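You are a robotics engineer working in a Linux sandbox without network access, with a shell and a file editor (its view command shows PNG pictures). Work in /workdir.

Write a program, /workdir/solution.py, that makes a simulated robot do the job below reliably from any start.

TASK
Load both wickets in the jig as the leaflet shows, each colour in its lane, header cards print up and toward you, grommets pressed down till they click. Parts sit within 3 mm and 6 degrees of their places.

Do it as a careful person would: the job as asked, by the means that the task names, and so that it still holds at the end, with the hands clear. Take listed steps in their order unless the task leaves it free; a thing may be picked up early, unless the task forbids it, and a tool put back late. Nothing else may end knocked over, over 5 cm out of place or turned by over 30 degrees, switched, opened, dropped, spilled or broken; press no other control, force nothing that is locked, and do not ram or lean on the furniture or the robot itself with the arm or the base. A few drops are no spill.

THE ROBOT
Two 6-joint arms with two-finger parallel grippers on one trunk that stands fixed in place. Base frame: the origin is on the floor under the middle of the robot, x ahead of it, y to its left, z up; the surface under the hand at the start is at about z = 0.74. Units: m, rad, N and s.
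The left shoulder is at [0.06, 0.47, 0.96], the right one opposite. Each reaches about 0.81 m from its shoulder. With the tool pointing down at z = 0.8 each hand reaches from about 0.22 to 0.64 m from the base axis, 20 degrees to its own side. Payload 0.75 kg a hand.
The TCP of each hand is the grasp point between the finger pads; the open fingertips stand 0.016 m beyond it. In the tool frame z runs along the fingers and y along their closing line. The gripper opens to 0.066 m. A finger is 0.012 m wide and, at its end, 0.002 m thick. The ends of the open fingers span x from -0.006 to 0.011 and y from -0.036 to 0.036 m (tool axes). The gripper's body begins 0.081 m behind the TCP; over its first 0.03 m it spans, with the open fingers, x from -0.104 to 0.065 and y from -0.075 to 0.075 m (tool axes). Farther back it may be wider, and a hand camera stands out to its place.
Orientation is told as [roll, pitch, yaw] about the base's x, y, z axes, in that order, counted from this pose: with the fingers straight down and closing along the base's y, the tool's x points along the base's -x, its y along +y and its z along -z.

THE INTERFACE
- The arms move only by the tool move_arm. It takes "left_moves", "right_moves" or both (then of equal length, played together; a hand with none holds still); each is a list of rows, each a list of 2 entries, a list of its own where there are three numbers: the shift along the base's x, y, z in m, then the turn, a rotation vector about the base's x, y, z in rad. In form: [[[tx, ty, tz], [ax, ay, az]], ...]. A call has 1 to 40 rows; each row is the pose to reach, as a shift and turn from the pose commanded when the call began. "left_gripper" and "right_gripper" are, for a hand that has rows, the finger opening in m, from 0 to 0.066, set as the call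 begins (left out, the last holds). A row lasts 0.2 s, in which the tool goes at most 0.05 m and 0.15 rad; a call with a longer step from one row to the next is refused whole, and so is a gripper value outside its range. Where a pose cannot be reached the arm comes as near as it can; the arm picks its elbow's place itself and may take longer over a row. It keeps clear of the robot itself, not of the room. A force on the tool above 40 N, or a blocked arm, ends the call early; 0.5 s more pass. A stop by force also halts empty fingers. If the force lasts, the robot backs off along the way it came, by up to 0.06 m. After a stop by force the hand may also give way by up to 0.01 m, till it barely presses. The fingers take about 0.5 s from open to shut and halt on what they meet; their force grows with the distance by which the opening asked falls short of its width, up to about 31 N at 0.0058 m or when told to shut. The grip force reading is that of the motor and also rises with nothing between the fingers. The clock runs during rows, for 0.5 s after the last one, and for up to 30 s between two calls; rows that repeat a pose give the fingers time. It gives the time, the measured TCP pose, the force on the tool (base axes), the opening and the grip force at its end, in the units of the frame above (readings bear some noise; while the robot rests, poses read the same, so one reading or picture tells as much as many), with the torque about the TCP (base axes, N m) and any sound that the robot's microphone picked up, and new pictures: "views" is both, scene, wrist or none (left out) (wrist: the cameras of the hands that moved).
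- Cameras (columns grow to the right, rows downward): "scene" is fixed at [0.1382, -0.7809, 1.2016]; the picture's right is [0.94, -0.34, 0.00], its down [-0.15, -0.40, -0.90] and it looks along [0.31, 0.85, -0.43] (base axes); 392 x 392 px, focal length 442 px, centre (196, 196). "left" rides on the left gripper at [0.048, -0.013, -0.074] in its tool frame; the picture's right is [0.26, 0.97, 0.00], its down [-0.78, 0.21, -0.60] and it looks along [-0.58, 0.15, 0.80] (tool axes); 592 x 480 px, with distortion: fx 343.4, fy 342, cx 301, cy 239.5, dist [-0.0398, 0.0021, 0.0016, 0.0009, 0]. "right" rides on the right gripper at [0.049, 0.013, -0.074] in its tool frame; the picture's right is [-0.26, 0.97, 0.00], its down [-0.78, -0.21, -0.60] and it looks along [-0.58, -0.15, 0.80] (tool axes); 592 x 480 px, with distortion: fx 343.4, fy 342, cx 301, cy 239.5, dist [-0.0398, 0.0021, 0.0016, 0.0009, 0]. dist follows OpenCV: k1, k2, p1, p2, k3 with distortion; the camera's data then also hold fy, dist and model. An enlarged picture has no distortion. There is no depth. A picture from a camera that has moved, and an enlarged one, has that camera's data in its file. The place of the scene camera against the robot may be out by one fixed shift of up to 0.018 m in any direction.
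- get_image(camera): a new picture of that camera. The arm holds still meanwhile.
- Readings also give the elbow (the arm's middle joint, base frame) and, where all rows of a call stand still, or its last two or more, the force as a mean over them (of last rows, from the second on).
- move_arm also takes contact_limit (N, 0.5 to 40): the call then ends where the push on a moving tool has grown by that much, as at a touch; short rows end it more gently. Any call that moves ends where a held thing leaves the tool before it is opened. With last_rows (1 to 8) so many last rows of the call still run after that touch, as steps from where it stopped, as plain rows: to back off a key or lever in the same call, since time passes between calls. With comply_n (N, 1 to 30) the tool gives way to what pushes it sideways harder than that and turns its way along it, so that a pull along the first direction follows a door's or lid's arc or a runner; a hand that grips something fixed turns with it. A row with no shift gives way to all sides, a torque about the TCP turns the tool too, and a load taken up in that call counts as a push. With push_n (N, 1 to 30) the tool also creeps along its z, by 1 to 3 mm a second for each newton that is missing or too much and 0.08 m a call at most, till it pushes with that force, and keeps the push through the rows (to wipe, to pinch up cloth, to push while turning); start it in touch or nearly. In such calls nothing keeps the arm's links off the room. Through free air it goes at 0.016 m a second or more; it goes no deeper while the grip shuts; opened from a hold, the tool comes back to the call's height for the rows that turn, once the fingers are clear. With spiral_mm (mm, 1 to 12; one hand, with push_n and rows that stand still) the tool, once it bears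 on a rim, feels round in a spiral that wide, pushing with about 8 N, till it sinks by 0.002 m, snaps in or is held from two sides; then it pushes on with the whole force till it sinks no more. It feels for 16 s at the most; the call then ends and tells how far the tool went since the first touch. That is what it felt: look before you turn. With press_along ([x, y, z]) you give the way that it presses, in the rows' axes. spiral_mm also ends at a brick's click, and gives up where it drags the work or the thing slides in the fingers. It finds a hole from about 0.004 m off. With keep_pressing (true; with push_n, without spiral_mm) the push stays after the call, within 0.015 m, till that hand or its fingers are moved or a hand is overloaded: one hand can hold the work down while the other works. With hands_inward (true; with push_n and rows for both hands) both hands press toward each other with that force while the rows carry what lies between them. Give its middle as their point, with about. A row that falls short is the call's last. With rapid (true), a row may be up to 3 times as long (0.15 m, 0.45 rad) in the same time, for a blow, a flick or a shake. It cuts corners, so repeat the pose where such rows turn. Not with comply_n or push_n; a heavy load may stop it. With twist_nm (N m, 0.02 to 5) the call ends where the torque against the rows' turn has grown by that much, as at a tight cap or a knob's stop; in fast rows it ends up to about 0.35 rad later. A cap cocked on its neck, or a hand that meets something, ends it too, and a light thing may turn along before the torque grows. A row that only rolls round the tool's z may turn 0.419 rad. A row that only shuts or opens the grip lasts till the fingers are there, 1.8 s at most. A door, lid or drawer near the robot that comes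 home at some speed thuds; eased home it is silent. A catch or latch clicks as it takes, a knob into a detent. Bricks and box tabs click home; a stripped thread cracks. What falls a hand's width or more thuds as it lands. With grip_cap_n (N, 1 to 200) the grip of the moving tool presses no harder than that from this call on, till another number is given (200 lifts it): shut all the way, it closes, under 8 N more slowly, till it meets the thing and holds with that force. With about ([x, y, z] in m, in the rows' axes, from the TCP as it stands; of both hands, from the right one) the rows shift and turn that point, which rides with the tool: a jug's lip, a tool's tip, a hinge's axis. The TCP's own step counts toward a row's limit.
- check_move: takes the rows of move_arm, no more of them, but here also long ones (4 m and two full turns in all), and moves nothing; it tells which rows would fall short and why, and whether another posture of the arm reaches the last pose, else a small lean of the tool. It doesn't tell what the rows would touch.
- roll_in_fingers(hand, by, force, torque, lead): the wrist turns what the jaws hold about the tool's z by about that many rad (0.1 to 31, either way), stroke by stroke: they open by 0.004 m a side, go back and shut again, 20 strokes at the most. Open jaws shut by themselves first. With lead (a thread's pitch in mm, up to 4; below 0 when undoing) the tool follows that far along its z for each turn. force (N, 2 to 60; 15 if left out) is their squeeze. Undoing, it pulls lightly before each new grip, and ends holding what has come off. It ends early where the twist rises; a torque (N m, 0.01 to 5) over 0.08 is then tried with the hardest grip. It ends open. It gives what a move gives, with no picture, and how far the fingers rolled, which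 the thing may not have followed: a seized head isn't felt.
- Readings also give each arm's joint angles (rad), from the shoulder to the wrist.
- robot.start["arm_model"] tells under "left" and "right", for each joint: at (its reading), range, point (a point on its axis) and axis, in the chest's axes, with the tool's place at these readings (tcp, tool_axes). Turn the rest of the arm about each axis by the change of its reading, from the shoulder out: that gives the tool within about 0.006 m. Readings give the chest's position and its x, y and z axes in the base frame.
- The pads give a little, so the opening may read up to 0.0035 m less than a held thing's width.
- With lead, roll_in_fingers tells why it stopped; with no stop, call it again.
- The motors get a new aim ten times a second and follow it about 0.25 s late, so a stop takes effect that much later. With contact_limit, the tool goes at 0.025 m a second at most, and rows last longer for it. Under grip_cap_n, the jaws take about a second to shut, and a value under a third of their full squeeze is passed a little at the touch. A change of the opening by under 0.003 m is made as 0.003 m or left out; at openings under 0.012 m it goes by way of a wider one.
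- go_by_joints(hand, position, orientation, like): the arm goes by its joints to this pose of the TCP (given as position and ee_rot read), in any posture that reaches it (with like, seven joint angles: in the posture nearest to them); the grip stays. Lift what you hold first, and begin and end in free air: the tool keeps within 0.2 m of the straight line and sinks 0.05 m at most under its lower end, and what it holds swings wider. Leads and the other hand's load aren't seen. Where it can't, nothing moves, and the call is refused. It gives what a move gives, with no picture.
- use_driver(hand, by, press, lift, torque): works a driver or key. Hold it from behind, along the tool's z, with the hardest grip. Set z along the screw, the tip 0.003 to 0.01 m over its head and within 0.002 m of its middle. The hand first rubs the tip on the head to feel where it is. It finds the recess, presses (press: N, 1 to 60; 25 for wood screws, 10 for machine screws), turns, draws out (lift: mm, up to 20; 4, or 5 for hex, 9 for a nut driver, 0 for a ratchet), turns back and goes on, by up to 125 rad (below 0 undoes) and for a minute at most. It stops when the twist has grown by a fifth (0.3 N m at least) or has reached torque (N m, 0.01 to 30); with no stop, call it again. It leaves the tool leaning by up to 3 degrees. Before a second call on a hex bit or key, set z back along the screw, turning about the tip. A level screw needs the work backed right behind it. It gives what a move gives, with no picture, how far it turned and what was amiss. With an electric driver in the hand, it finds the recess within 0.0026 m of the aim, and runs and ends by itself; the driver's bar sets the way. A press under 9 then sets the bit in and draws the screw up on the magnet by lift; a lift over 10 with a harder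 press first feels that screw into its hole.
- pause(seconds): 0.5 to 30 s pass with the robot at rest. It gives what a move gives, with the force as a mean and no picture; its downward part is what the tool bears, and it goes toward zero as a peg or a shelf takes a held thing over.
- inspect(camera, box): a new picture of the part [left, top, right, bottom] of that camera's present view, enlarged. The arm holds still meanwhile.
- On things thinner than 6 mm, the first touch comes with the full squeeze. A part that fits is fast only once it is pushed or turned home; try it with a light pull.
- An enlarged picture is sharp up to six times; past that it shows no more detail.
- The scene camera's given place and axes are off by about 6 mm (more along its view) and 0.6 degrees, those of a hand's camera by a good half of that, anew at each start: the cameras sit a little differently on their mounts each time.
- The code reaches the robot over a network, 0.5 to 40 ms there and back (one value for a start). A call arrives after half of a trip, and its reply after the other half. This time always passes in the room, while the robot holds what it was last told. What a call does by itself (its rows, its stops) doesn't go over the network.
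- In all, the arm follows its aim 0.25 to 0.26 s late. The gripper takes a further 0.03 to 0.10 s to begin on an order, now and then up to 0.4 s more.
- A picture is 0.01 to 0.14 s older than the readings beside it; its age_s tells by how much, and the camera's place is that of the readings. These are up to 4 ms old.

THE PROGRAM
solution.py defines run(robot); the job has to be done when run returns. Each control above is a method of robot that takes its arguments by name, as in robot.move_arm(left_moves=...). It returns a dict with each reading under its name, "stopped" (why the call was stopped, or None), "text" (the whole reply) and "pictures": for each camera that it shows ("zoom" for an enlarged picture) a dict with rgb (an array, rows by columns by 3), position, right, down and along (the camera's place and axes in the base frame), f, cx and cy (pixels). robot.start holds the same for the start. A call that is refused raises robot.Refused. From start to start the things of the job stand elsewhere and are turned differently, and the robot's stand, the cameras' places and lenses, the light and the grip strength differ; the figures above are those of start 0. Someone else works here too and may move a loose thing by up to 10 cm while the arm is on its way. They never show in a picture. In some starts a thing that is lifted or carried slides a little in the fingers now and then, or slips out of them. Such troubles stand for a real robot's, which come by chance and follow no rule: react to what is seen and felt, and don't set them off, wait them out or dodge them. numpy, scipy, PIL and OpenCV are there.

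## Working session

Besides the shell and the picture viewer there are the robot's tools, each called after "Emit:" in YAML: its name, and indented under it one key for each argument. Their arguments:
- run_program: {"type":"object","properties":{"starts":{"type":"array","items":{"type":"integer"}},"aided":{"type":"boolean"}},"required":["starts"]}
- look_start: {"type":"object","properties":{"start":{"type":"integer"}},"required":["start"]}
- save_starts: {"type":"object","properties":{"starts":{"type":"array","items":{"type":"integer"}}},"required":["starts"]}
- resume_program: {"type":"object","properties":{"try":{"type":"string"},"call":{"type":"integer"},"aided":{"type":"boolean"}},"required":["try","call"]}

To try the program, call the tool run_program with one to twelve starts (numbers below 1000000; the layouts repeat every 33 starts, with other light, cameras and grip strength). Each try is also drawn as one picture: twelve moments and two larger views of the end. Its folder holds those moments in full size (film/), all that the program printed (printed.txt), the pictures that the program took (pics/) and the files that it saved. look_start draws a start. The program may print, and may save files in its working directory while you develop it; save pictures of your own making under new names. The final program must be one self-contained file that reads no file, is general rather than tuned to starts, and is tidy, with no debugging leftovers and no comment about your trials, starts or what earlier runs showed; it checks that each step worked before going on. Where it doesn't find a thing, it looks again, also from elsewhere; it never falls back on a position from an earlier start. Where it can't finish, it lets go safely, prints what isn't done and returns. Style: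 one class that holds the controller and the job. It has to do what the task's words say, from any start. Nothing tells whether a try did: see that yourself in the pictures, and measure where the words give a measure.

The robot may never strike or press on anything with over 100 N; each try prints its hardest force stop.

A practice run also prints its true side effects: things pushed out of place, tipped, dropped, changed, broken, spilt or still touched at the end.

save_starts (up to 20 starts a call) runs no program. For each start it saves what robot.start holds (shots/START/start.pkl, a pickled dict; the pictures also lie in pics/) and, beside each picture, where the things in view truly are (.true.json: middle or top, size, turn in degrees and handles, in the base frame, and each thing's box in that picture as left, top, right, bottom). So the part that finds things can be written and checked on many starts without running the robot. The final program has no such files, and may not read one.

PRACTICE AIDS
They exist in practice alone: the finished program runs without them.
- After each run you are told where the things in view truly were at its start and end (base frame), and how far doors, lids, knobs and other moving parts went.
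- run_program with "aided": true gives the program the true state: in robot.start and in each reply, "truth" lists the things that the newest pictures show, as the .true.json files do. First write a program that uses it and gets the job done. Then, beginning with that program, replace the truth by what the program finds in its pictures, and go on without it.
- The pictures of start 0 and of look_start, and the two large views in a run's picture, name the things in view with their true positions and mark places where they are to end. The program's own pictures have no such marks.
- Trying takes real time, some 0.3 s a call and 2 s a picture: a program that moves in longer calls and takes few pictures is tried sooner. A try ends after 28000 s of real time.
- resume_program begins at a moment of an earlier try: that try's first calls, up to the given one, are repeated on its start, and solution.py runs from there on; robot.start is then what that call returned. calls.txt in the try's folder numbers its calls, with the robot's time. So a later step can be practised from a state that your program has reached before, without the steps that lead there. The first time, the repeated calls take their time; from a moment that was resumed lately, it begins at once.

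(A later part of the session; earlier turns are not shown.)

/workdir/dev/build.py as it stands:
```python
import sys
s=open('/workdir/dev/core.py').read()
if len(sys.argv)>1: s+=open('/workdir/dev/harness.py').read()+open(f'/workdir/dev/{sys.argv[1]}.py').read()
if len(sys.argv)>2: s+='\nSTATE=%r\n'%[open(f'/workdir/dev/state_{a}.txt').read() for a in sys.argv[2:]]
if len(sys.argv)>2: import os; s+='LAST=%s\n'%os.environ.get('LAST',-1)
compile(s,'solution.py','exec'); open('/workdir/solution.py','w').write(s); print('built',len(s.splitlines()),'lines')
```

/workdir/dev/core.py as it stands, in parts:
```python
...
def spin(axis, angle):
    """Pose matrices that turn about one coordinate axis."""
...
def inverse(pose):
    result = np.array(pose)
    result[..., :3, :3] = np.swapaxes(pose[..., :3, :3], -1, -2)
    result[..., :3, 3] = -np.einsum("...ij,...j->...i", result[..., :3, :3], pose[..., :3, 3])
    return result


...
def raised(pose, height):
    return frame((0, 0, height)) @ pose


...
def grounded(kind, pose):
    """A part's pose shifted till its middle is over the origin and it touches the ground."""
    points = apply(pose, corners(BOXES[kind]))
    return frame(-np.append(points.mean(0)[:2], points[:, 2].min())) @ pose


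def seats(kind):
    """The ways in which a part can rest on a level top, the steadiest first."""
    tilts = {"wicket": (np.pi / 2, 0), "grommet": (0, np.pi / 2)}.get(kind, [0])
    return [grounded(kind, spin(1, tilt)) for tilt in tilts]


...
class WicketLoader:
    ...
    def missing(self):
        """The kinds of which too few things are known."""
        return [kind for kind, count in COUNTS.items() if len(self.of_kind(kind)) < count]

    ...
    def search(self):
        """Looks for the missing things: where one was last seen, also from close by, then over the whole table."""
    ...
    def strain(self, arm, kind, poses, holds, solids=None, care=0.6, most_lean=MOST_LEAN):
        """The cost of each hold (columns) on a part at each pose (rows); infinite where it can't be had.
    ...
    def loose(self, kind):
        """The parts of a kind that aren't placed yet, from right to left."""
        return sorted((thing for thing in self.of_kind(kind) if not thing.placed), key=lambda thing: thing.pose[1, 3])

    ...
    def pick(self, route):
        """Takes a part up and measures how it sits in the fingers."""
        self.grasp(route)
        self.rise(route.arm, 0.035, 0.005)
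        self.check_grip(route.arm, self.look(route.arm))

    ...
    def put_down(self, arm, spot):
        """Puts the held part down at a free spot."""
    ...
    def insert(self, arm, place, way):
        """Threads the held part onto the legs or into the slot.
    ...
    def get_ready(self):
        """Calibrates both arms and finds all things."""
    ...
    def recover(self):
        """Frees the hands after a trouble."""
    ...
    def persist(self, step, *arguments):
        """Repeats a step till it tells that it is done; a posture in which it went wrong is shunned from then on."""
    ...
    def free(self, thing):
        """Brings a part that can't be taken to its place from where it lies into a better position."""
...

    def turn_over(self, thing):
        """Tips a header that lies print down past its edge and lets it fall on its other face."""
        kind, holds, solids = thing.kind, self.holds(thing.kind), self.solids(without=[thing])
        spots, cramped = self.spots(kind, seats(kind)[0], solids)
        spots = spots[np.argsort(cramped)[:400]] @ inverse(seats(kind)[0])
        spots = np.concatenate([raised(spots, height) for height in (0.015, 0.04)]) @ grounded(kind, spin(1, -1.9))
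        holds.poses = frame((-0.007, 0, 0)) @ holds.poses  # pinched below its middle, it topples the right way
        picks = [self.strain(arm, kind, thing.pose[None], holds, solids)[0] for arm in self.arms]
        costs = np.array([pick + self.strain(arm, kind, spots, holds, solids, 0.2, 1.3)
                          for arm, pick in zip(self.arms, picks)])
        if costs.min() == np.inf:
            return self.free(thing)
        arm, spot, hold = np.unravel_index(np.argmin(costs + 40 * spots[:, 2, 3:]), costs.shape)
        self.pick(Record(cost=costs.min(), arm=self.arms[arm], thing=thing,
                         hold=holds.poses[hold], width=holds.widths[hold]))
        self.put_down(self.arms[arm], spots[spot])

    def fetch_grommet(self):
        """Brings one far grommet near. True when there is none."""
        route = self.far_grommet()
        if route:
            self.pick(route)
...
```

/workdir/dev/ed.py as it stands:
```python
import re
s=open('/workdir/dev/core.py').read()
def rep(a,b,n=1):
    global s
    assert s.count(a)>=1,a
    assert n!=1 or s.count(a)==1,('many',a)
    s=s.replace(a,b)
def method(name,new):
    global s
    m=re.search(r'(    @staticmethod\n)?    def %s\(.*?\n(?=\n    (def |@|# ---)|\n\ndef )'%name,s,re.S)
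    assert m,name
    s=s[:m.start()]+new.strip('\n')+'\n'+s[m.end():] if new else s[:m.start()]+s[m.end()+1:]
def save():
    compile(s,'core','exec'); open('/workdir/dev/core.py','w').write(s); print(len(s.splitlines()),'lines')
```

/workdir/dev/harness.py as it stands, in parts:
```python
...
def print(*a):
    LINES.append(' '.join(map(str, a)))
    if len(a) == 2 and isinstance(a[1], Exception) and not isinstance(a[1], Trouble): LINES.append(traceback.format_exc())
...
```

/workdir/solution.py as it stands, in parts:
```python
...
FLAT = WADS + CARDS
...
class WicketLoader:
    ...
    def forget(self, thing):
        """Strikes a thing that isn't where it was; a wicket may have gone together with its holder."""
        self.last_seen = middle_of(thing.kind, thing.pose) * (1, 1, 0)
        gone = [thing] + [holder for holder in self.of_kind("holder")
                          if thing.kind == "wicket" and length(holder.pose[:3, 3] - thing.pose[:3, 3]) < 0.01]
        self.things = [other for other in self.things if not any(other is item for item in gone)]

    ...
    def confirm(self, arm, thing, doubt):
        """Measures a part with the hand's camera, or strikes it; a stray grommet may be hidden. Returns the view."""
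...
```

Emit:
run_program:
  starts: [25,7,20,31]
  aided: true

```text
start 25: the program ran to its end; ended at 795 s after 394 calls; force stops 0; side effects: none; picture: runs/068_start25/film.png
truly, at the start (base frame, m): backing card middle [0.37, 0.336, 0.756], turned -83.0 degrees; blue bag wad middle [0.305, 0.088, 0.747], turned -95.0 degrees; blue bag wad middle [0.381, 0.187, 0.747], turned -100.0 degrees; header card middle [0.521, 0.355, 0.756], turned -83.0 degrees; wire wicket middle [0.491, -0.282, 0.786], turned -59.0 degrees; backing card middle [0.298, -0.411, 0.756], turned -93.0 degrees; pink bag wad middle [0.334, -0.218, 0.747], turned -85.0 degrees; pink bag wad middle [0.45, -0.506, 0.747], turned 89.0 degrees; header card middle [0.45, -0.419, 0.756], turned -93.0 degrees; rubber grommet middle [0.498, 0.107, 0.746], turned -55.0 degrees; rubber grommet middle [0.549, -0.024, 0.746], turned 59.0 degrees; rubber grommet middle [0.521, -0.413, 0.746], turned -92.0 degrees; wire holder middle [0.528, 0.173, 0.753], turned -77.0 degrees; card rest middle [0.345, -0.413, 0.747], turned -93.0 degrees; leaflet middle [0.681, 0.003, 0.873], turned -92.0 degrees; wire holder middle [0.491, -0.282, 0.753], turned -59.0 degrees
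truly, at the end (base frame, m): wire wicket middle [0.528, 0.173, 0.786], turned -77.0 degrees; backing card middle [0.37, 0.336, 0.756], turned -83.0 degrees; blue bag wad middle [0.305, 0.088, 0.747], turned -95.0 degrees; blue bag wad middle [0.381, 0.187, 0.747], turned -100.0 degrees; header card middle [0.509, 0.282, 0.742], turned -179.0 degrees; wire wicket middle [0.491, -0.282, 0.786], turned -59.0 degrees; backing card middle [0.298, -0.411, 0.756], turned -93.0 degrees; pink bag wad middle [0.334, -0.218, 0.747], turned -85.0 degrees; pink bag wad middle [0.45, -0.506, 0.747], turned 89.0 degrees; header card middle [0.449, -0.052, 0.768], turned 9.0 degrees; rubber grommet middle [0.498, 0.107, 0.746], turned -55.0 degrees; rubber grommet middle [0.549, -0.024, 0.746], turned 59.0 degrees; rubber grommet middle [0.533, -0.193, 0.746], turned -111.0 degrees; wire holder middle [0.491, -0.282, 0.753], turned -59.0 degrees; leaflet middle [0.681, 0.003, 0.873], turned -92.0 degrees; wire holder middle [0.528, 0.173, 0.753], turned -77.0 degrees
real 472 s ["Trouble: the header isn't where it was", "Trouble: the header isn't where it was", "Trouble: the header isn't where it was", "Trouble: the header isn't where it was", "Trouble: the header isn't where it was", "Trouble: the header isn't where it was", "Trouble: the header isn't where it was", "Trouble: the header isn't where it was"]

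start 7: the program ran to its end; ended at 992 s after 494 calls; force stops 0; side effects: none; picture: runs/068_start7/film.png
truly, at the start (base frame, m): wire wicket middle [0.608, 0.182, 0.786], turned -80.0 degrees; backing card middle [0.346, 0.412, 0.756], turned -92.0 degrees; blue bag wad middle [0.42, 0.208, 0.747], turned -96.0 degrees; blue bag wad middle [0.421, 0.305, 0.747], turned -96.0 degrees; header card middle [0.498, 0.406, 0.756], turned -92.0 degrees; wire wicket middle [0.591, -0.099, 0.786], turned -79.0 degrees; backing card middle [0.376, -0.288, 0.756], turned -91.0 degrees; pink bag wad middle [0.414, -0.118, 0.747], turned -92.0 degrees; pink bag wad middle [0.449, -0.205, 0.747], turned -87.0 degrees; header card middle [0.528, -0.29, 0.756], turned -91.0 degrees; rubber grommet middle [0.603, 0.344, 0.746], turned -45.0 degrees; rubber grommet middle [0.395, 0.496, 0.746], turned 43.0 degrees; rubber grommet middle [0.592, -0.165, 0.746], turned 20.0 degrees; rubber grommet middle [0.495, -0.363, 0.746], turned 163.0 degrees; card rest middle [0.423, -0.289, 0.747], turned -91.0 degrees; wire holder middle [0.591, -0.099, 0.753], turned -79.0 degrees
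truly, at the end (base frame, m): wire wicket middle [0.608, 0.182, 0.786], turned -80.0 degrees; backing card middle [0.346, 0.412, 0.756], turned -92.0 degrees; blue bag wad middle [0.42, 0.208, 0.747], turned -96.0 degrees; blue bag wad middle [0.421, 0.305, 0.747], turned -96.0 degrees; header card middle [0.381, 0.096, 0.768], turned 163.0 degrees; wire wicket middle [0.591, -0.099, 0.786], turned -79.0 degrees; backing card middle [0.376, -0.288, 0.756], turned -91.0 degrees; pink bag wad middle [0.414, -0.118, 0.747], turned -92.0 degrees; pink bag wad middle [0.449, -0.205, 0.747], turned -87.0 degrees; header card middle [0.388, -0.026, 0.768], turned 20.0 degrees; rubber grommet middle [0.395, 0.496, 0.746], turned 43.0 degrees; wire holder middle [0.591, -0.099, 0.753], turned -79.0 degrees; card rest middle [0.423, -0.289, 0.747], turned -91.0 degrees; card rest middle [0.393, 0.41, 0.747], turned -92.0 degrees; wire holder middle [0.608, 0.182, 0.753], turned -80.0 degrees; leaflet middle [0.77, 0.022, 0.873], turned -90.0 degrees
real 546 s ["Trouble: the header isn't where it was", "Trouble: the header isn't where it was", "Trouble: the header isn't where it was", "Trouble: the header isn't where it was", "Trouble: the header isn't where it was", "Trouble: the header isn't where it was", "Trouble: the header isn't where it was", "Trouble: the header isn't where it was"]

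start 20: the program ran to its end; ended at 910 s after 455 calls; force stops 0; side effects: none; picture: runs/068_start20/film.png
truly, at the start (base frame, m): wire wicket middle [0.562, 0.149, 0.786], turned -82.0 degrees; backing card middle [0.355, 0.308, 0.756], turned -96.0 degrees; blue bag wad middle [0.34, 0.11, 0.747], turned -93.0 degrees; blue bag wad middle [0.409, 0.212, 0.747], turned -86.0 degrees; header card middle [0.506, 0.293, 0.756], turned -96.0 degrees; wire wicket middle [0.502, -0.217, 0.786], turned -99.0 degrees; backing card middle [0.341, -0.409, 0.756], turned -101.0 degrees; pink bag wad middle [0.317, -0.223, 0.747], turned -88.0 degrees; pink bag wad middle [0.359, -0.309, 0.747], turned -83.0 degrees; header card middle [0.49, -0.439, 0.756], turned -101.0 degrees; rubber grommet middle [0.564, 0.046, 0.746], turned -78.0 degrees; rubber grommet middle [0.57, 0.009, 0.746], turned 111.0 degrees; wire holder middle [0.502, -0.217, 0.753], turned -99.0 degrees; card rest middle [0.387, -0.418, 0.747], turned -101.0 degrees; wire holder middle [0.562, 0.149, 0.753], turned -82.0 degrees; card rest middle [0.402, 0.303, 0.747], turned -96.0 degrees
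truly, at the end (base frame, m): wire wicket middle [0.562, 0.149, 0.786], turned -82.0 degrees; backing card middle [0.355, 0.308, 0.756], turned -96.0 degrees; blue bag wad middle [0.34, 0.11, 0.747], turned -93.0 degrees; blue bag wad middle [0.409, 0.212, 0.747], turned -86.0 degrees; header card middle [0.542, 0.39, 0.742], turned -99.0 degrees; wire wicket middle [0.502, -0.217, 0.786], turned -99.0 degrees; backing card middle [0.341, -0.409, 0.756], turned -101.0 degrees; pink bag wad middle [0.317, -0.223, 0.747], turned -88.0 degrees; pink bag wad middle [0.359, -0.309, 0.747], turned -83.0 degrees; header card middle [0.375, -0.109, 0.768], turned -160.0 degrees; rubber grommet middle [0.564, 0.046, 0.746], turned -78.0 degrees; rubber grommet middle [0.57, 0.009, 0.746], turned 111.0 degrees; rubber grommet middle [0.235, -0.114, 0.746], turned -107.0 degrees; wire holder middle [0.502, -0.217, 0.753], turned -99.0 degrees; card rest middle [0.387, -0.418, 0.747], turned -101.0 degrees; card rest middle [0.402, 0.303, 0.747], turned -96.0 degrees
real 533 s ["Trouble: the header isn't where it was", "Trouble: the header isn't where it was", "Trouble: the header isn't where it was", "Trouble: the header isn't where it was", "Trouble: the header isn't where it was", "Trouble: the header isn't where it was", "Trouble: the header isn't where it was", "Trouble: the header isn't where it was"]

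start 31: the program ran to its end; ended at 1078 s after 709 calls; force stops 0; side effects: none; picture: runs/068_start31/film.png
truly, at the start (base frame, m): wire wicket middle [0.601, 0.227, 0.786], turned -82.0 degrees; backing card middle [0.353, 0.457, 0.756], turned -82.0 degrees; blue bag wad middle [0.368, 0.256, 0.747], turned -86.0 degrees; blue bag wad middle [0.329, 0.358, 0.747], turned -84.0 degrees; header card middle [0.504, 0.478, 0.756], turned -82.0 degrees; wire wicket middle [0.617, -0.003, 0.786], turned -76.0 degrees; backing card middle [0.378, -0.257, 0.756], turned -101.0 degrees; pink bag wad middle [0.328, -0.057, 0.747], turned -84.0 degrees; pink bag wad middle [0.323, -0.163, 0.747], turned -88.0 degrees; header card middle [0.527, -0.287, 0.756], turned -101.0 degrees; rubber grommet middle [0.429, 0.573, 0.746], turned 97.0 degrees; rubber grommet middle [0.454, 0.343, 0.746], turned 155.0 degrees; rubber grommet middle [0.586, 0.124, 0.746], turned -131.0 degrees; rubber grommet middle [0.466, -0.112, 0.746], turned 131.0 degrees; card rest middle [0.424, -0.266, 0.747], turned -101.0 degrees; wire holder middle [0.617, -0.003, 0.753], turned -76.0 degrees
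truly, at the end (base frame, m): wire wicket middle [0.601, 0.227, 0.786], turned -82.0 degrees; backing card middle [0.353, 0.457, 0.756], turned -82.0 degrees; blue bag wad middle [0.368, 0.256, 0.747], turned -86.0 degrees; blue bag wad middle [0.329, 0.358, 0.747], turned -84.0 degrees; header card middle [0.41, 0.157, 0.768], turned 163.0 degrees; wire wicket middle [0.617, -0.003, 0.786], turned -76.0 degrees; backing card middle [0.378, -0.257, 0.756], turned -101.0 degrees; pink bag wad middle [0.328, -0.057, 0.747], turned -84.0 degrees; pink bag wad middle [0.323, -0.163, 0.747], turned -88.0 degrees; header card middle [0.529, -0.189, 0.742], turned -37.0 degrees; rubber grommet middle [0.454, 0.343, 0.746], turned 155.0 degrees; rubber grommet middle [0.466, -0.112, 0.746], turned 131.0 degrees; card rest middle [0.424, -0.266, 0.747], turned -101.0 degrees; wire holder middle [0.617, -0.003, 0.753], turned -76.0 degrees; card rest middle [0.4, 0.464, 0.747], turned -82.0 degrees; leaflet middle [0.766, 0.132, 0.873], turned -89.0 degrees
Traceback (most recent call last):
  File "solution.py", line 2138, in run
    try: experiment(job)
         ~~~~~~~~~~^^^^^
  File "solution.py", line 2160, in experiment
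    job.persist(step); job.recover(); job.search()
    ~~~~~~~~~~~^^^^^^
  File "solution.py", line 1889, in persist
    raise Trouble("too many troubles")
<run_path>.Trouble: too many troubles

real 589 s ["Trouble: the header isn't where it was"]
```

```bash
cd /workdir; for s in 25 7 20 31; do echo "== $s"; grep -E "put_down|FOUND|Trouble" runs/068_start$s/dev.txt | grep -v "isn't where" | cut -c1-110 | head -34; done
```

```text
== 25
  [88] put_down (-103.8 9.5 66.9|99.1 -70.3 70.9)
  [116] FOUND header [-99.  -9.  28.] y-69 t0 true[-0.  1.  0.] y111 t180
  [130] put_down (-55.7 -0.0 66.9|99.3 -70.1 71.0)
  [153] FOUND header [-46. -14.  28.] y-68 t0 true[-0. -0.  0.] y-69 t0
  [166] put_down (-93.5 -23.9 66.9|110.4 -59.2 79.0)
  [192] FOUND header [-84. -39.  28.] y-56 t0 true[-1. -0.  0.] y124 t180
  [207] put_down (-152.2 18.5 66.9|103.6 -66.1 74.1)
  [235] FOUND header [-144.    2.   28.] y-65 t0 true[-0. -0.  0.] y-65 t0
  [250] put_down (32.0 311.4 65.9|-81.5 -83.9 -58.3)
  [274] FOUND header [ 31. 331.   3.] y91 t0 true[-2.  1. -1.] y-89 t180
  [289] put_down (-54.9 -13.4 66.9|98.5 -70.9 70.4)
  [313] FOUND header [-47. -29.  28.] y-71 t0 true[-0.  0.  0.] y110 t180
  [328] put_down (-25.4 2.8 66.9|92.1 -76.2 65.9)
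  [353] FOUND header [-23. -14.  28.] y-79 t0 true[-0.  0. -0.] y-79 t0
  [370] put_down (-34.0 15.8 66.9|90.6 -77.3 64.8)
  [393] FOUND header [-31.  -3.  28.] y-81 t0 true[0. 1. 0.] y99 t180
== 7
  [87] put_down (-237.3 -236.5 0.0|0.0 0.0 56.3)
  [114] put_down (-152.5 29.3 66.9|-97.0 -72.2 -69.4)
  [142] FOUND header [-148.   46.   28.] y73 t0 true[-1. -0.  0.] y253 t180
  [158] put_down (-80.9 -57.2 66.9|90.6 -77.3 64.8)
  [189] FOUND header [-79. -76.  28.] y-82 t0 true[-1. -0.  0.] y98 t180
  [209] put_down (-265.9 -132.4 40.9|142.2 -10.5 101.7)
  [234] FOUND header [-247. -134.    2.] y-8 t0 true[-2.  0.  0.] y-8 t0
  [250] put_down (-68.4 -53.7 66.9|87.9 -79.4 62.9)
  [276] FOUND header [-67. -72.  28.] y-84 t0 true[-0. -0.  0.] y96 t180
  [295] FOUND header [-23.  13.  28.] y-89 t0 true[-0. -0. -0.] y91 t180
  [316] put_down (-262.5 62.5 40.9|92.7 -75.7 66.3)
  [341] FOUND header [-259.   45.    2.] y-78 t0 true[-1.  0.  0.] y-78 t0
  [357] put_down (-85.9 -66.4 66.9|4.9 -108.8 3.5)
  [386] FOUND header [-104.  -67.   28.] y-175 t0 true[-0. -0. -0.] y5 t180
  [404] put_down (-262.7 -105.3 40.9|129.8 -33.8 92.8)
  [427] FOUND header [-246. -110.    2.] y-29 t0 true[-1. -0.  0.] y-29 t0
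  [444] FOUND header [-246. -110.    2.] y-29 t0 true[-1. -0.  0.] y-29 t0
  [466] put_down (-148.1 -57.7 91.9|99.9 -69.6 71.4)
  [493] FOUND header [-142.  -76.   28.] y-70 t0 true[-0. -0. -0.] y110 t180
== 20
  [91] put_down (-121.6 -36.3 66.9|105.1 -64.7 75.2)
  [120] FOUND header [-117.  -54.   28.] y-65 t0 true[-1. -0.  0.] y115 t180
  [135] put_down (-148.0 16.5 66.9|103.7 -66.1 74.1)
  [159] FOUND header [-140.   -1.   28.] y-64 t0 true[-1. -0.  0.] y-64 t0
  [175] FOUND header [-79. -62.  28.] y-70 t0 true[-0. -0.  0.] y-70 t0
  [187] put_down (-77.6 -0.4 66.9|6.0 -108.7 4.3)
  [212] FOUND header [-96.  -3.  28.] y-175 t0 true[ 0. -0.  0.] y5 t180
  [228] put_down (-122.6 -47.9 66.9|98.3 -71.0 70.3)
  [259] FOUND header [-118.  -66.   28.] y-72 t0 true[-0. -0.  0.] y-72 t0
  [278] put_down (67.0 439.3 0.0|0.0 0.0 -8.9)
  [301] put_down (-153.7 33.9 66.9|103.7 -66.0 74.2)
  [328] FOUND header [-145.   16.   28.] y-63 t0 true[-1. -0.  0.] y116 t180
  [342] put_down (-78.4 -6.8 66.9|-0.1 -108.9 -0.0)
  [368] FOUND header [-98.  -7.  28.] y179 t0 true[-0.  0. -0.] y179 t0
  [383] put_down (-114.2 -44.4 66.9|99.8 -69.6 71.4)
  [409] FOUND header [-109.  -62.   28.] y-69 t0 true[-0. -0.  0.] y111 t180
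  [425] put_down (-110.5 -42.2 66.9|98.8 -70.6 70.7)
  [454] FOUND header [-105.  -59.   28.] y-69 t0 true[-0.  0.  0.] y-70 t0
== 31
  [88] put_down (13.8 -285.1 0.0|0.0 0.0 67.0)
  [123] put_down (-73.8 39.0 66.9|-96.7 -72.4 -69.2)
  [147] FOUND header [-69.  57.  27.] y73 t0 true[-1.  0.  1.] y253 t180
  [163] put_down (37.4 -280.2 0.0|0.0 0.0 26.8)
  [194] put_down (57.2 -283.2 0.0|0.0 0.0 40.9)
  [220] put_down (57.7 -286.6 0.0|0.0 0.0 15.3)
  [246] put_down (47.5 -285.4 0.0|0.0 0.0 43.1)
  [276] put_down (49.9 -280.3 0.0|0.0 0.0 35.7)
  [305] put_down (39.8 -283.3 0.0|0.0 0.0 16.3)
  [333] put_down (52.7 -291.0 0.0|0.0 0.0 26.8)
  [364] put_down (45.7 -282.2 0.0|0.0 0.0 6.7)
  [388] put_down (52.7 -274.5 0.0|0.0 0.0 53.1)
  [416] put_down (46.8 -278.3 0.0|0.0 0.0 42.2)
  [449] put_down (58.2 -280.5 0.0|0.0 0.0 31.0)
  [476] put_down (26.7 -288.4 0.0|0.0 0.0 65.1)
  [503] put_down (39.2 -279.8 0.0|0.0 0.0 20.1)
  [537] put_down (54.7 -280.1 0.0|0.0 0.0 44.6)
  [564] put_down (59.7 -293.7 0.0|0.0 0.0 30.5)
  [590] put_down (58.8 -285.9 0.0|0.0 0.0 21.4)
  [618] put_down (53.1 -284.9 0.0|0.0 0.0 36.7)
  [643] put_down (48.3 -279.6 0.0|0.0 0.0 40.9)
  [670] put_down (56.6 -278.8 0.0|0.0 0.0 44.5)
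  [698] put_down (51.8 -284.8 0.0|0.0 0.0 53.5)
    raise Trouble("too many troubles")
<run_path>.Trouble: too many troubles
```

```bash
cd /workdir; cat > /tmp/fix.py <<'EOF'
import sys; sys.path.insert(0,'/workdir/dev')
import ed
from ed import rep, save, method
method('turn_over','''
    def turn_over(self, thing):
        """Tips a header that lies print down past its edge to fall on its other face, or lays it ready for that."""
        kind, holds, solids = thing.kind, self.holds(thing.kind), self.solids(without=[thing])
        holds.poses[holds.widths > 0.05, 0, 3] -= 0.007  # pinched below its middle, it topples the right way
        spots, cramped = self.spots(kind, seats(kind)[0], solids)
        spots, tipped = spots[np.argsort(cramped)[:400]], inverse(seats(kind)[0]) @ grounded(kind, spin(1, -1.9))
        goals = np.concatenate([raised(spots, height) for height in (0.015, 0.04)]) @ tipped
        picks = np.array([self.strain(arm, kind, thing.pose[None], holds, solids) for arm in self.arms])
        ends = np.array([self.strain(arm, kind, goals, holds, solids, 0.2, 1.3) for arm in self.arms])
        costs = picks + ends + 40 * goals[:, 2, 3:]
        if costs.min() == np.inf:
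            stops = np.array([self.strain(arm, kind, spots, holds, solids) for arm in self.arms])
            costs, goals = picks + stops + (stops + ends.min(1, keepdims=True)).min((0, 2))[:, None], spots
        if costs.min() == np.inf:
            return self.free(thing)
        arm, goal, hold = np.unravel_index(costs.argmin(), costs.shape)
        self.pick(Record(cost=costs.min(), arm=self.arms[arm], thing=thing,
                         hold=holds.poses[hold], width=holds.widths[hold]))
        self.put_down(self.arms[arm], goals[goal])
''')
save()
EOF
python /tmp/fix.py
cat > dev/e15.py <<'EOF'
VERBOSE = ()
class Enough(BaseException): pass
def experiment(job):
    """load up to the wads, then turn the headers over again and again"""
    job.verbose = False; job.patience = 30
    job.get_ready(); job.at = 8
    if int(1e4 * abs(job.robot.start['left_position'][0])) % 2:
        for place in job.places[:8]: job.persist(job.fill, place)
    for n in range(6):
        def step():
            things = job.loose('header'); thing = ([t for t in things if t.astray] or things)[0] if n % 3 else ([t for t in things if not t.astray] or things)[0]
            thing.blank = True; before = len(LINES); t0 = time.time()
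            try: job.turn_over(thing)
            except Trouble as t: print('Trouble:', t)
            return any('put_down' in x and '|0.0 0.0' not in x for x in LINES[before:])
        job.persist(step); job.recover(); job.search()
        if job.missing(): break
    job.robot.get_image(camera='scene')
EOF
python dev/build.py e15
```

```text
2002 lines
built 2167 lines
```

Emit:
run_program:
  starts: [31,7,9,14,23,28]
  aided: true

```text
start 31: the program ran to its end; ended at 1266 s after 759 calls; force stops 0; side effects: none; picture: runs/069_start31/film.png
truly, at the start (base frame, m): wire wicket middle [0.601, 0.227, 0.786], turned -82.0 degrees; backing card middle [0.353, 0.457, 0.756], turned -82.0 degrees; blue bag wad middle [0.368, 0.256, 0.747], turned -86.0 degrees; blue bag wad middle [0.329, 0.358, 0.747], turned -84.0 degrees; header card middle [0.504, 0.478, 0.756], turned -82.0 degrees; wire wicket middle [0.617, -0.003, 0.786], turned -76.0 degrees; backing card middle [0.378, -0.257, 0.756], turned -101.0 degrees; pink bag wad middle [0.328, -0.057, 0.747], turned -84.0 degrees; pink bag wad middle [0.323, -0.163, 0.747], turned -88.0 degrees; header card middle [0.527, -0.287, 0.756], turned -101.0 degrees; rubber grommet middle [0.429, 0.573, 0.746], turned 97.0 degrees; rubber grommet middle [0.454, 0.343, 0.746], turned 155.0 degrees; rubber grommet middle [0.586, 0.124, 0.746], turned -131.0 degrees; rubber grommet middle [0.466, -0.112, 0.746], turned 131.0 degrees; card rest middle [0.424, -0.266, 0.747], turned -101.0 degrees; wire holder middle [0.617, -0.003, 0.753], turned -76.0 degrees
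truly, at the end (base frame, m): wire wicket middle [0.479, 0.152, 0.786], turned -90.0 degrees; backing card middle [0.402, 0.152, 0.768], turned -90.0 degrees; blue bag wad middle [0.402, 0.153, 0.777], turned -90.0 degrees; blue bag wad middle [0.401, 0.153, 0.791], turned -90.0 degrees; header card middle [0.374, 0.381, 0.742], turned -14.0 degrees; pink bag wad middle [0.402, 0.048, 0.777], turned -90.0 degrees; pink bag wad middle [0.403, 0.047, 0.791], turned -90.0 degrees; header card middle [0.469, 0.286, 0.742], turned 1.0 degrees; rubber grommet middle [0.429, 0.573, 0.746], turned 97.0 degrees; rubber grommet middle [0.454, 0.343, 0.746], turned 155.0 degrees; rubber grommet middle [0.586, 0.124, 0.746], turned -131.0 degrees; wire holder middle [0.6, 0.227, 0.753], turned -82.0 degrees; card rest middle [0.4, 0.464, 0.747], turned -82.0 degrees; wire holder middle [0.618, -0.004, 0.753], turned -76.0 degrees; leaflet middle [0.766, 0.132, 0.873], turned -89.0 degrees; card rest middle [0.424, -0.266, 0.747], turned -101.0 degrees
real 682 s ["Trouble: the pink isn't where it was", "Trouble: the header isn't where it was", "Trouble: the header isn't where it was", "Trouble: the header isn't where it was", "Trouble: the header isn't where it was", "Trouble: the header isn't where it was", "Trouble: the header isn't where it was"]

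start 7: the program ran to its end; ended at 698 s after 362 calls; force stops 0; side effects: none; picture: runs/069_start7/film.png
truly, at the start (base frame, m): wire wicket middle [0.608, 0.182, 0.786], turned -80.0 degrees; backing card middle [0.346, 0.412, 0.756], turned -92.0 degrees; blue bag wad middle [0.42, 0.208, 0.747], turned -96.0 degrees; blue bag wad middle [0.421, 0.305, 0.747], turned -96.0 degrees; header card middle [0.498, 0.406, 0.756], turned -92.0 degrees; wire wicket middle [0.591, -0.099, 0.786], turned -79.0 degrees; backing card middle [0.376, -0.288, 0.756], turned -91.0 degrees; pink bag wad middle [0.414, -0.118, 0.747], turned -92.0 degrees; pink bag wad middle [0.449, -0.205, 0.747], turned -87.0 degrees; header card middle [0.528, -0.29, 0.756], turned -91.0 degrees; rubber grommet middle [0.603, 0.344, 0.746], turned -45.0 degrees; rubber grommet middle [0.395, 0.496, 0.746], turned 43.0 degrees; rubber grommet middle [0.592, -0.165, 0.746], turned 20.0 degrees; rubber grommet middle [0.495, -0.363, 0.746], turned 163.0 degrees; card rest middle [0.423, -0.289, 0.747], turned -91.0 degrees; wire holder middle [0.591, -0.099, 0.753], turned -79.0 degrees
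truly, at the end (base frame, m): wire wicket middle [0.608, 0.182, 0.786], turned -80.0 degrees; backing card middle [0.346, 0.412, 0.756], turned -92.0 degrees; blue bag wad middle [0.42, 0.208, 0.747], turned -96.0 degrees; blue bag wad middle [0.421, 0.305, 0.747], turned -96.0 degrees; header card middle [0.401, 0.075, 0.768], turned -90.0 degrees; wire wicket middle [0.591, -0.099, 0.786], turned -79.0 degrees; backing card middle [0.376, -0.288, 0.756], turned -91.0 degrees; pink bag wad middle [0.414, -0.118, 0.747], turned -92.0 degrees; pink bag wad middle [0.449, -0.205, 0.747], turned -87.0 degrees; header card middle [0.275, 0.198, 0.742], turned 88.0 degrees; rubber grommet middle [0.395, 0.496, 0.746], turned 43.0 degrees; wire holder middle [0.591, -0.099, 0.753], turned -79.0 degrees; wire holder middle [0.608, 0.182, 0.753], turned -80.0 degrees; card rest middle [0.423, -0.289, 0.747], turned -91.0 degrees; leaflet middle [0.77, 0.022, 0.873], turned -90.0 degrees; card rest middle [0.393, 0.41, 0.747], turned -92.0 degrees
real 434 s ["Trouble: the header isn't where it was", "Trouble: the header isn't where it was", "Trouble: the header isn't where it was", "Trouble: the header isn't where it was", "Trouble: the header isn't where it was", "Trouble: the header isn't where it was"]

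start 9: the program ran to its end; ended at 641 s after 330 calls; force stops 0; side effects: none; picture: runs/069_start9/film.png
truly, at the start (base frame, m): wire wicket middle [0.5, 0.193, 0.786], turned -87.0 degrees; backing card middle [0.43, 0.306, 0.756], turned -90.0 degrees; blue bag wad middle [0.398, 0.115, 0.747], turned -90.0 degrees; blue bag wad middle [0.359, 0.206, 0.747], turned -100.0 degrees; header card middle [0.582, 0.305, 0.756], turned -90.0 degrees; wire wicket middle [0.538, -0.209, 0.786], turned -71.0 degrees; backing card middle [0.354, -0.44, 0.756], turned -76.0 degrees; pink bag wad middle [0.389, -0.22, 0.747], turned 93.0 degrees; pink bag wad middle [0.379, -0.314, 0.747], turned -91.0 degrees; header card middle [0.501, -0.402, 0.756], turned -76.0 degrees; rubber grommet middle [0.618, 0.088, 0.746], turned 9.0 degrees; rubber grommet middle [0.546, 0.061, 0.746], turned -8.0 degrees; rubber grommet middle [0.539, -0.329, 0.746], turned 75.0 degrees; card rest middle [0.4, -0.428, 0.747], turned -76.0 degrees; wire holder middle [0.538, -0.209, 0.753], turned -71.0 degrees; wire holder middle [0.5, 0.193, 0.753], turned -87.0 degrees
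truly, at the end (base frame, m): wire wicket middle [0.5, 0.193, 0.786], turned -87.0 degrees; backing card middle [0.43, 0.306, 0.756], turned -90.0 degrees; blue bag wad middle [0.398, 0.115, 0.747], turned -90.0 degrees; blue bag wad middle [0.359, 0.206, 0.747], turned -100.0 degrees; header card middle [0.467, 0.396, 0.742], turned 173.0 degrees; wire wicket middle [0.538, -0.209, 0.786], turned -71.0 degrees; backing card middle [0.354, -0.44, 0.756], turned -76.0 degrees; pink bag wad middle [0.389, -0.22, 0.747], turned 93.0 degrees; pink bag wad middle [0.379, -0.314, 0.747], turned -91.0 degrees; header card middle [0.411, -0.082, 0.768], turned -91.0 degrees; rubber grommet middle [0.618, 0.088, 0.746], turned 9.0 degrees; rubber grommet middle [0.546, 0.061, 0.746], turned -8.0 degrees; rubber grommet middle [0.603, -0.208, 0.746], turned 121.0 degrees; wire holder middle [0.538, -0.209, 0.753], turned -71.0 degrees; wire holder middle [0.5, 0.193, 0.753], turned -87.0 degrees; card rest middle [0.4, -0.428, 0.747], turned -76.0 degrees
real 404 s ["Trouble: the header isn't where it was", "Trouble: the header isn't where it was", "Trouble: the header isn't where it was", "Trouble: the header isn't where it was", "Trouble: the header isn't where it was"]

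start 14: the program ran to its end; ended at 1524 s after 950 calls; force stops 0; side effects: none; picture: runs/069_start14/film.png
truly, at the start (base frame, m): wire wicket middle [0.579, 0.366, 0.786], turned -99.0 degrees; backing card middle [0.406, 0.481, 0.756], turned -99.0 degrees; blue bag wad middle [0.403, 0.305, 0.747], turned -91.0 degrees; blue bag wad middle [0.38, 0.386, 0.747], turned -85.0 degrees; header card middle [0.556, 0.458, 0.756], turned -99.0 degrees; wire wicket middle [0.56, 0.009, 0.786], turned -96.0 degrees; backing card middle [0.452, -0.184, 0.756], turned -86.0 degrees; pink bag wad middle [0.415, -0.012, 0.747], turned -97.0 degrees; pink bag wad middle [0.414, -0.098, 0.747], turned -89.0 degrees; header card middle [0.604, -0.174, 0.756], turned -86.0 degrees; rubber grommet middle [0.525, 0.312, 0.746], turned 92.0 degrees; rubber grommet middle [0.289, -0.128, 0.746], turned 59.0 degrees; rubber grommet middle [0.619, 0.05, 0.746], turned 1.0 degrees; wire holder middle [0.56, 0.009, 0.753], turned -96.0 degrees; wire holder middle [0.579, 0.366, 0.753], turned -99.0 degrees; card rest middle [0.452, 0.474, 0.747], turned -99.0 degrees
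truly, at the end (base frame, m): backing card middle [0.452, 0.203, 0.768], turned -90.0 degrees; blue bag wad middle [0.452, 0.202, 0.777], turned -90.0 degrees; blue bag wad middle [0.453, 0.201, 0.791], turned -90.0 degrees; header card middle [0.453, 0.387, 0.742], turned 158.0 degrees; wire wicket middle [0.53, 0.098, 0.786], turned -90.0 degrees; backing card middle [0.452, 0.098, 0.768], turned -90.0 degrees; pink bag wad middle [0.453, 0.098, 0.777], turned -90.0 degrees; pink bag wad middle [0.452, 0.098, 0.791], turned -90.0 degrees; header card middle [0.308, -0.045, 0.742], turned 29.0 degrees; rubber grommet middle [0.289, -0.128, 0.746], turned 59.0 degrees; rubber grommet middle [0.619, 0.05, 0.746], turned 1.0 degrees; card rest middle [0.499, -0.181, 0.747], turned -86.0 degrees; card rest middle [0.45, 0.474, 0.747], turned -99.0 degrees; wire holder middle [0.561, 0.011, 0.753], turned -95.0 degrees; wire holder middle [0.576, 0.367, 0.753], turned -100.0 degrees
real 817 s ["Trouble: the blue isn't where it was", 'Trouble: the left arm was stopped: stopped in row 17 (left hand): the ', 'Trouble: the right arm was stopped: stopped in row 7 (right hand): the', "Trouble: the header isn't where it was", "Trouble: the header isn't where it was", "Trouble: the header isn't where it was", "Trouble: the header isn't where it was"]

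start 23: the program ran to its end; ended at 736 s after 382 calls; force stops 0; side effects: none; picture: runs/069_start23/film.png
truly, at the start (base frame, m): wire wicket middle [0.523, 0.208, 0.786], turned -76.0 degrees; backing card middle [0.398, 0.395, 0.756], turned -90.0 degrees; blue bag wad middle [0.355, 0.192, 0.747], turned -99.0 degrees; blue bag wad middle [0.369, 0.309, 0.747], turned -88.0 degrees; header card middle [0.55, 0.395, 0.756], turned -90.0 degrees; wire wicket middle [0.562, -0.152, 0.786], turned -75.0 degrees; backing card middle [0.374, -0.294, 0.756], turned -86.0 degrees; pink bag wad middle [0.385, -0.086, 0.747], turned -93.0 degrees; pink bag wad middle [0.389, -0.195, 0.747], turned -77.0 degrees; header card middle [0.526, -0.283, 0.756], turned -86.0 degrees; rubber grommet middle [0.587, 0.311, 0.746], turned -2.0 degrees; rubber grommet middle [0.587, -0.086, 0.746], turned -97.0 degrees; rubber grommet middle [0.597, -0.226, 0.746], turned -4.0 degrees; wire holder middle [0.523, 0.208, 0.753], turned -76.0 degrees; card rest middle [0.421, -0.291, 0.747], turned -86.0 degrees; wire holder middle [0.562, -0.152, 0.753], turned -75.0 degrees
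truly, at the end (base frame, m): wire wicket middle [0.523, 0.208, 0.786], turned -76.0 degrees; backing card middle [0.399, 0.395, 0.756], turned -90.0 degrees; blue bag wad middle [0.355, 0.192, 0.747], turned -99.0 degrees; blue bag wad middle [0.369, 0.309, 0.747], turned -88.0 degrees; header card middle [0.461, 0.059, 0.768], turned 92.0 degrees; wire wicket middle [0.562, -0.152, 0.786], turned -75.0 degrees; backing card middle [0.374, -0.294, 0.756], turned -86.0 degrees; pink bag wad middle [0.385, -0.086, 0.747], turned -93.0 degrees; pink bag wad middle [0.389, -0.195, 0.747], turned -77.0 degrees; header card middle [0.267, 0.133, 0.742], turned 163.0 degrees; rubber grommet middle [0.587, 0.311, 0.746], turned -2.0 degrees; wire holder middle [0.523, 0.208, 0.753], turned -76.0 degrees; wire holder middle [0.562, -0.152, 0.753], turned -75.0 degrees; leaflet middle [0.739, -0.037, 0.873], turned -96.0 degrees; card rest middle [0.421, -0.291, 0.747], turned -86.0 degrees; card rest middle [0.446, 0.395, 0.747], turned -90.0 degrees
real 450 s ["Trouble: the header isn't where it was", "Trouble: the header isn't where it was", "Trouble: the header isn't where it was", "Trouble: the header isn't where it was", "Trouble: the header isn't where it was", "Trouble: the header isn't where it was"]

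start 28: the program ran to its end; ended at 1256 s after 760 calls; force stops 0; side effects: none; picture: runs/069_start28/film.png
truly, at the start (base frame, m): wire wicket middle [0.562, 0.247, 0.786], turned -85.0 degrees; backing card middle [0.29, 0.453, 0.756], turned -88.0 degrees; blue bag wad middle [0.296, 0.255, 0.747], turned -85.0 degrees; blue bag wad middle [0.417, 0.37, 0.747], turned -90.0 degrees; header card middle [0.442, 0.458, 0.756], turned -88.0 degrees; wire wicket middle [0.547, -0.092, 0.786], turned -79.0 degrees; backing card middle [0.348, -0.245, 0.756], turned -90.0 degrees; pink bag wad middle [0.335, -0.061, 0.747], turned -94.0 degrees; pink bag wad middle [0.351, -0.167, 0.747], turned -94.0 degrees; header card middle [0.5, -0.245, 0.756], turned -90.0 degrees; rubber grommet middle [0.587, 0.393, 0.746], turned 123.0 degrees; rubber grommet middle [0.615, -0.25, 0.746], turned 167.0 degrees; rubber grommet middle [0.237, -0.28, 0.746], turned 65.0 degrees; card rest middle [0.395, -0.245, 0.747], turned -90.0 degrees; wire holder middle [0.547, -0.092, 0.753], turned -79.0 degrees; wire holder middle [0.562, 0.247, 0.753], turned -85.0 degrees
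truly, at the end (base frame, m): backing card middle [0.402, 0.153, 0.768], turned -90.0 degrees; blue bag wad middle [0.401, 0.153, 0.791], turned -90.0 degrees; blue bag wad middle [0.401, 0.152, 0.777], turned -90.0 degrees; header card middle [0.443, 0.326, 0.742], turned 166.0 degrees; pink bag wad middle [0.403, 0.048, 0.777], turned -90.0 degrees; pink bag wad middle [0.402, 0.047, 0.791], turned -90.0 degrees; header card middle [0.315, 0.316, 0.742], turned 131.0 degrees; card rest middle [0.337, 0.454, 0.747], turned -88.0 degrees; wire holder middle [0.559, 0.248, 0.753], turned -85.0 degrees; card rest middle [0.395, -0.245, 0.747], turned -90.0 degrees; leaflet middle [0.743, 0.227, 0.873], turned -83.0 degrees; wire holder middle [0.547, -0.093, 0.753], turned -78.0 degrees
real 670 s ["Trouble: the header isn't where it was", "Trouble: the header isn't where it was", "Trouble: the header isn't where it was", "Trouble: the header isn't where it was", "Trouble: the header isn't where it was", "Trouble: the header isn't where it was"]
```

```bash
cd /workdir; for s in 31 7 9 14 23 28; do echo "== $s"; awk '/PICK AGAIN header/{p=1} p' runs/069_start$s/dev.txt | grep -E "put_down|FOUND|Trouble" | grep -v "isn't where" | sed -E 's/.*put_down.*\|0.0 0.0.*/lay/; s/.*put_down.*/TIP/; s/.*FOUND.* (t[0-9]+) $/\1/; s/.*FOUND.* (t[0-9]+)$/\1/' | tr '\n' ' '; echo; done
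```

```text
== 31
lay TIP t180 TIP t180 TIP t0 TIP t0 TIP t180 TIP t0 
== 7
lay TIP t180 TIP t180 TIP t0 TIP t180 TIP t0 TIP t180 
== 9
TIP t180 TIP t0 TIP t180 TIP TIP t0 TIP t180 
== 14
lay TIP TIP Trouble: the left arm was stopped: stopped in row 17 (left hand): the held thing left the tool; the commanded pose is now the measured one t180 lay Trouble: the right arm was stopped: stopped in row 7 (right hand): the held thing left the tool; the commanded pose is now the measured one t180 lay TIP t0 TIP t180 TIP t0 TIP t180 
== 23
lay lay TIP t180 TIP t180 TIP t180 TIP t0 TIP t180 TIP t0 
== 28
lay TIP t180 TIP t180 TIP t0 TIP t180 TIP t0 TIP t180 
```

```bash
cd /workdir; awk '/PICK AGAIN header/{p=1} p' runs/069_start9/dev.txt | grep -v best_fit | sed -n 12,24p | cut -c1-140; echo; awk '/PICK AGAIN header/{p=1} p' runs/069_start14/dev.txt | grep -v best_fit | sed -n 1,22p | cut -c1-140
```

```text
  [205] FOUND header [-114.  -54.   28.] y-178 t0 true[-0.  0. -0.] y1 t180
[205] PICK AGAIN header
  [222] put_down (-61.4 440.2 0.0|-0.0 -0.0 -97.3)
[238] PICK AGAIN header
  [256] put_down (-96.8 21.9 66.9|7.6 -108.7 5.4)
Trouble: the header isn't where it was
  [287] FOUND header [-109.   16.   28.] y-162 t0 true[ 0. -0. -0.] y197 t0
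[287] PICK AGAIN header
  [300] put_down (-100.6 -32.3 66.9|-0.9 -108.9 -0.7)
Trouble: the header isn't where it was
  [329] FOUND header [-119.  -32.   28.] y179 t1 true[-0. -0.  0.] y-1 t180

[617] PICK AGAIN header
  [633] put_down (-160.9 -232.8 0.0|0.0 0.0 86.3)
[647] PICK AGAIN header
  [665] put_down (-77.6 232.2 0.0|-0.0 -0.0 -112.3)
[677] PICK AGAIN header
  [695] put_down (-191.7 243.6 40.9|-109.8 -59.8 -78.5)
  [696] STOPPED stopped in row 17 (left hand): the held thing left the tool; the commanded pose is now the measured one
  [696] TEXT ['heard: thud']
Trouble: the left arm was stopped: stopped in row 17 (left hand): the held thing left the tool; the commanded pose is now the measured one
  [713] FOUND header [-171. -141.    2.] y70 t0 true[-1. -0.  0.] y250 t180
[713] PICK AGAIN header
  [731] put_down (-130.9 -233.6 0.0|0.0 0.0 96.1)
  [732] STOPPED stopped in row 7 (right hand): the held thing left the tool; the commanded pose is now the measured one
Trouble: the right arm was stopped: stopped in row 7 (right hand): the held thing left the tool; the commanded pose is now the measured one
  [749] FOUND header [-157. -155.    3.] y84 t0 true[-1. -0. -1.] y264 t180
[749] PICK AGAIN header
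  [767] put_down (-125.0 -229.3 0.0|0.0 0.0 92.6)
[783] PICK AGAIN header
  [805] put_down (-234.4 211.6 40.9|82.3 -83.3 58.9)
[818] SHOVE [ 10. -10.   0.]
Trouble: the header isn't where it was
  [833] FOUND header [-235.  194.    2.] y-91 t0 true[-0.  0.  0.] y269 t0
```

```bash
cd /workdir; cat > /tmp/fix.py <<'EOF'
import sys; sys.path.insert(0,'/workdir/dev')
import ed
from ed import rep, save, method
rep('''        thing.pose, thing.astray = spot, True
        self.confirm(arm, thing, 0.002)
''','''        thing.pose, thing.astray = spot, True
        if thing.kind in FLAT and spot[2, 2] < 0:  # it topples, and has to be found anew
            self.forget(thing)
        else:
            self.confirm(arm, thing, 0.002)
''')
save()
EOF
python /tmp/fix.py; python dev/build.py; awk 'length>120' solution.py | wc -l; grep -n "print(" solution.py; python -m pyflakes solution.py 2>&1 | head; cp solution.py dev/final_v4.py
```

```text
2005 lines
built 2005 lines
0
1489:    def shows_print(view, header):
1510:        if thing.kind == "header" and not thing.blank and not self.shows_print(view, thing):
1890:                print("Trouble:", trouble)
1983:        print("Not done: " + "; ".join(faults) if faults else "Done: both wickets are loaded.")
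1995:            print("Giving up:", trouble)
python3.13: No module named pyflakes
```

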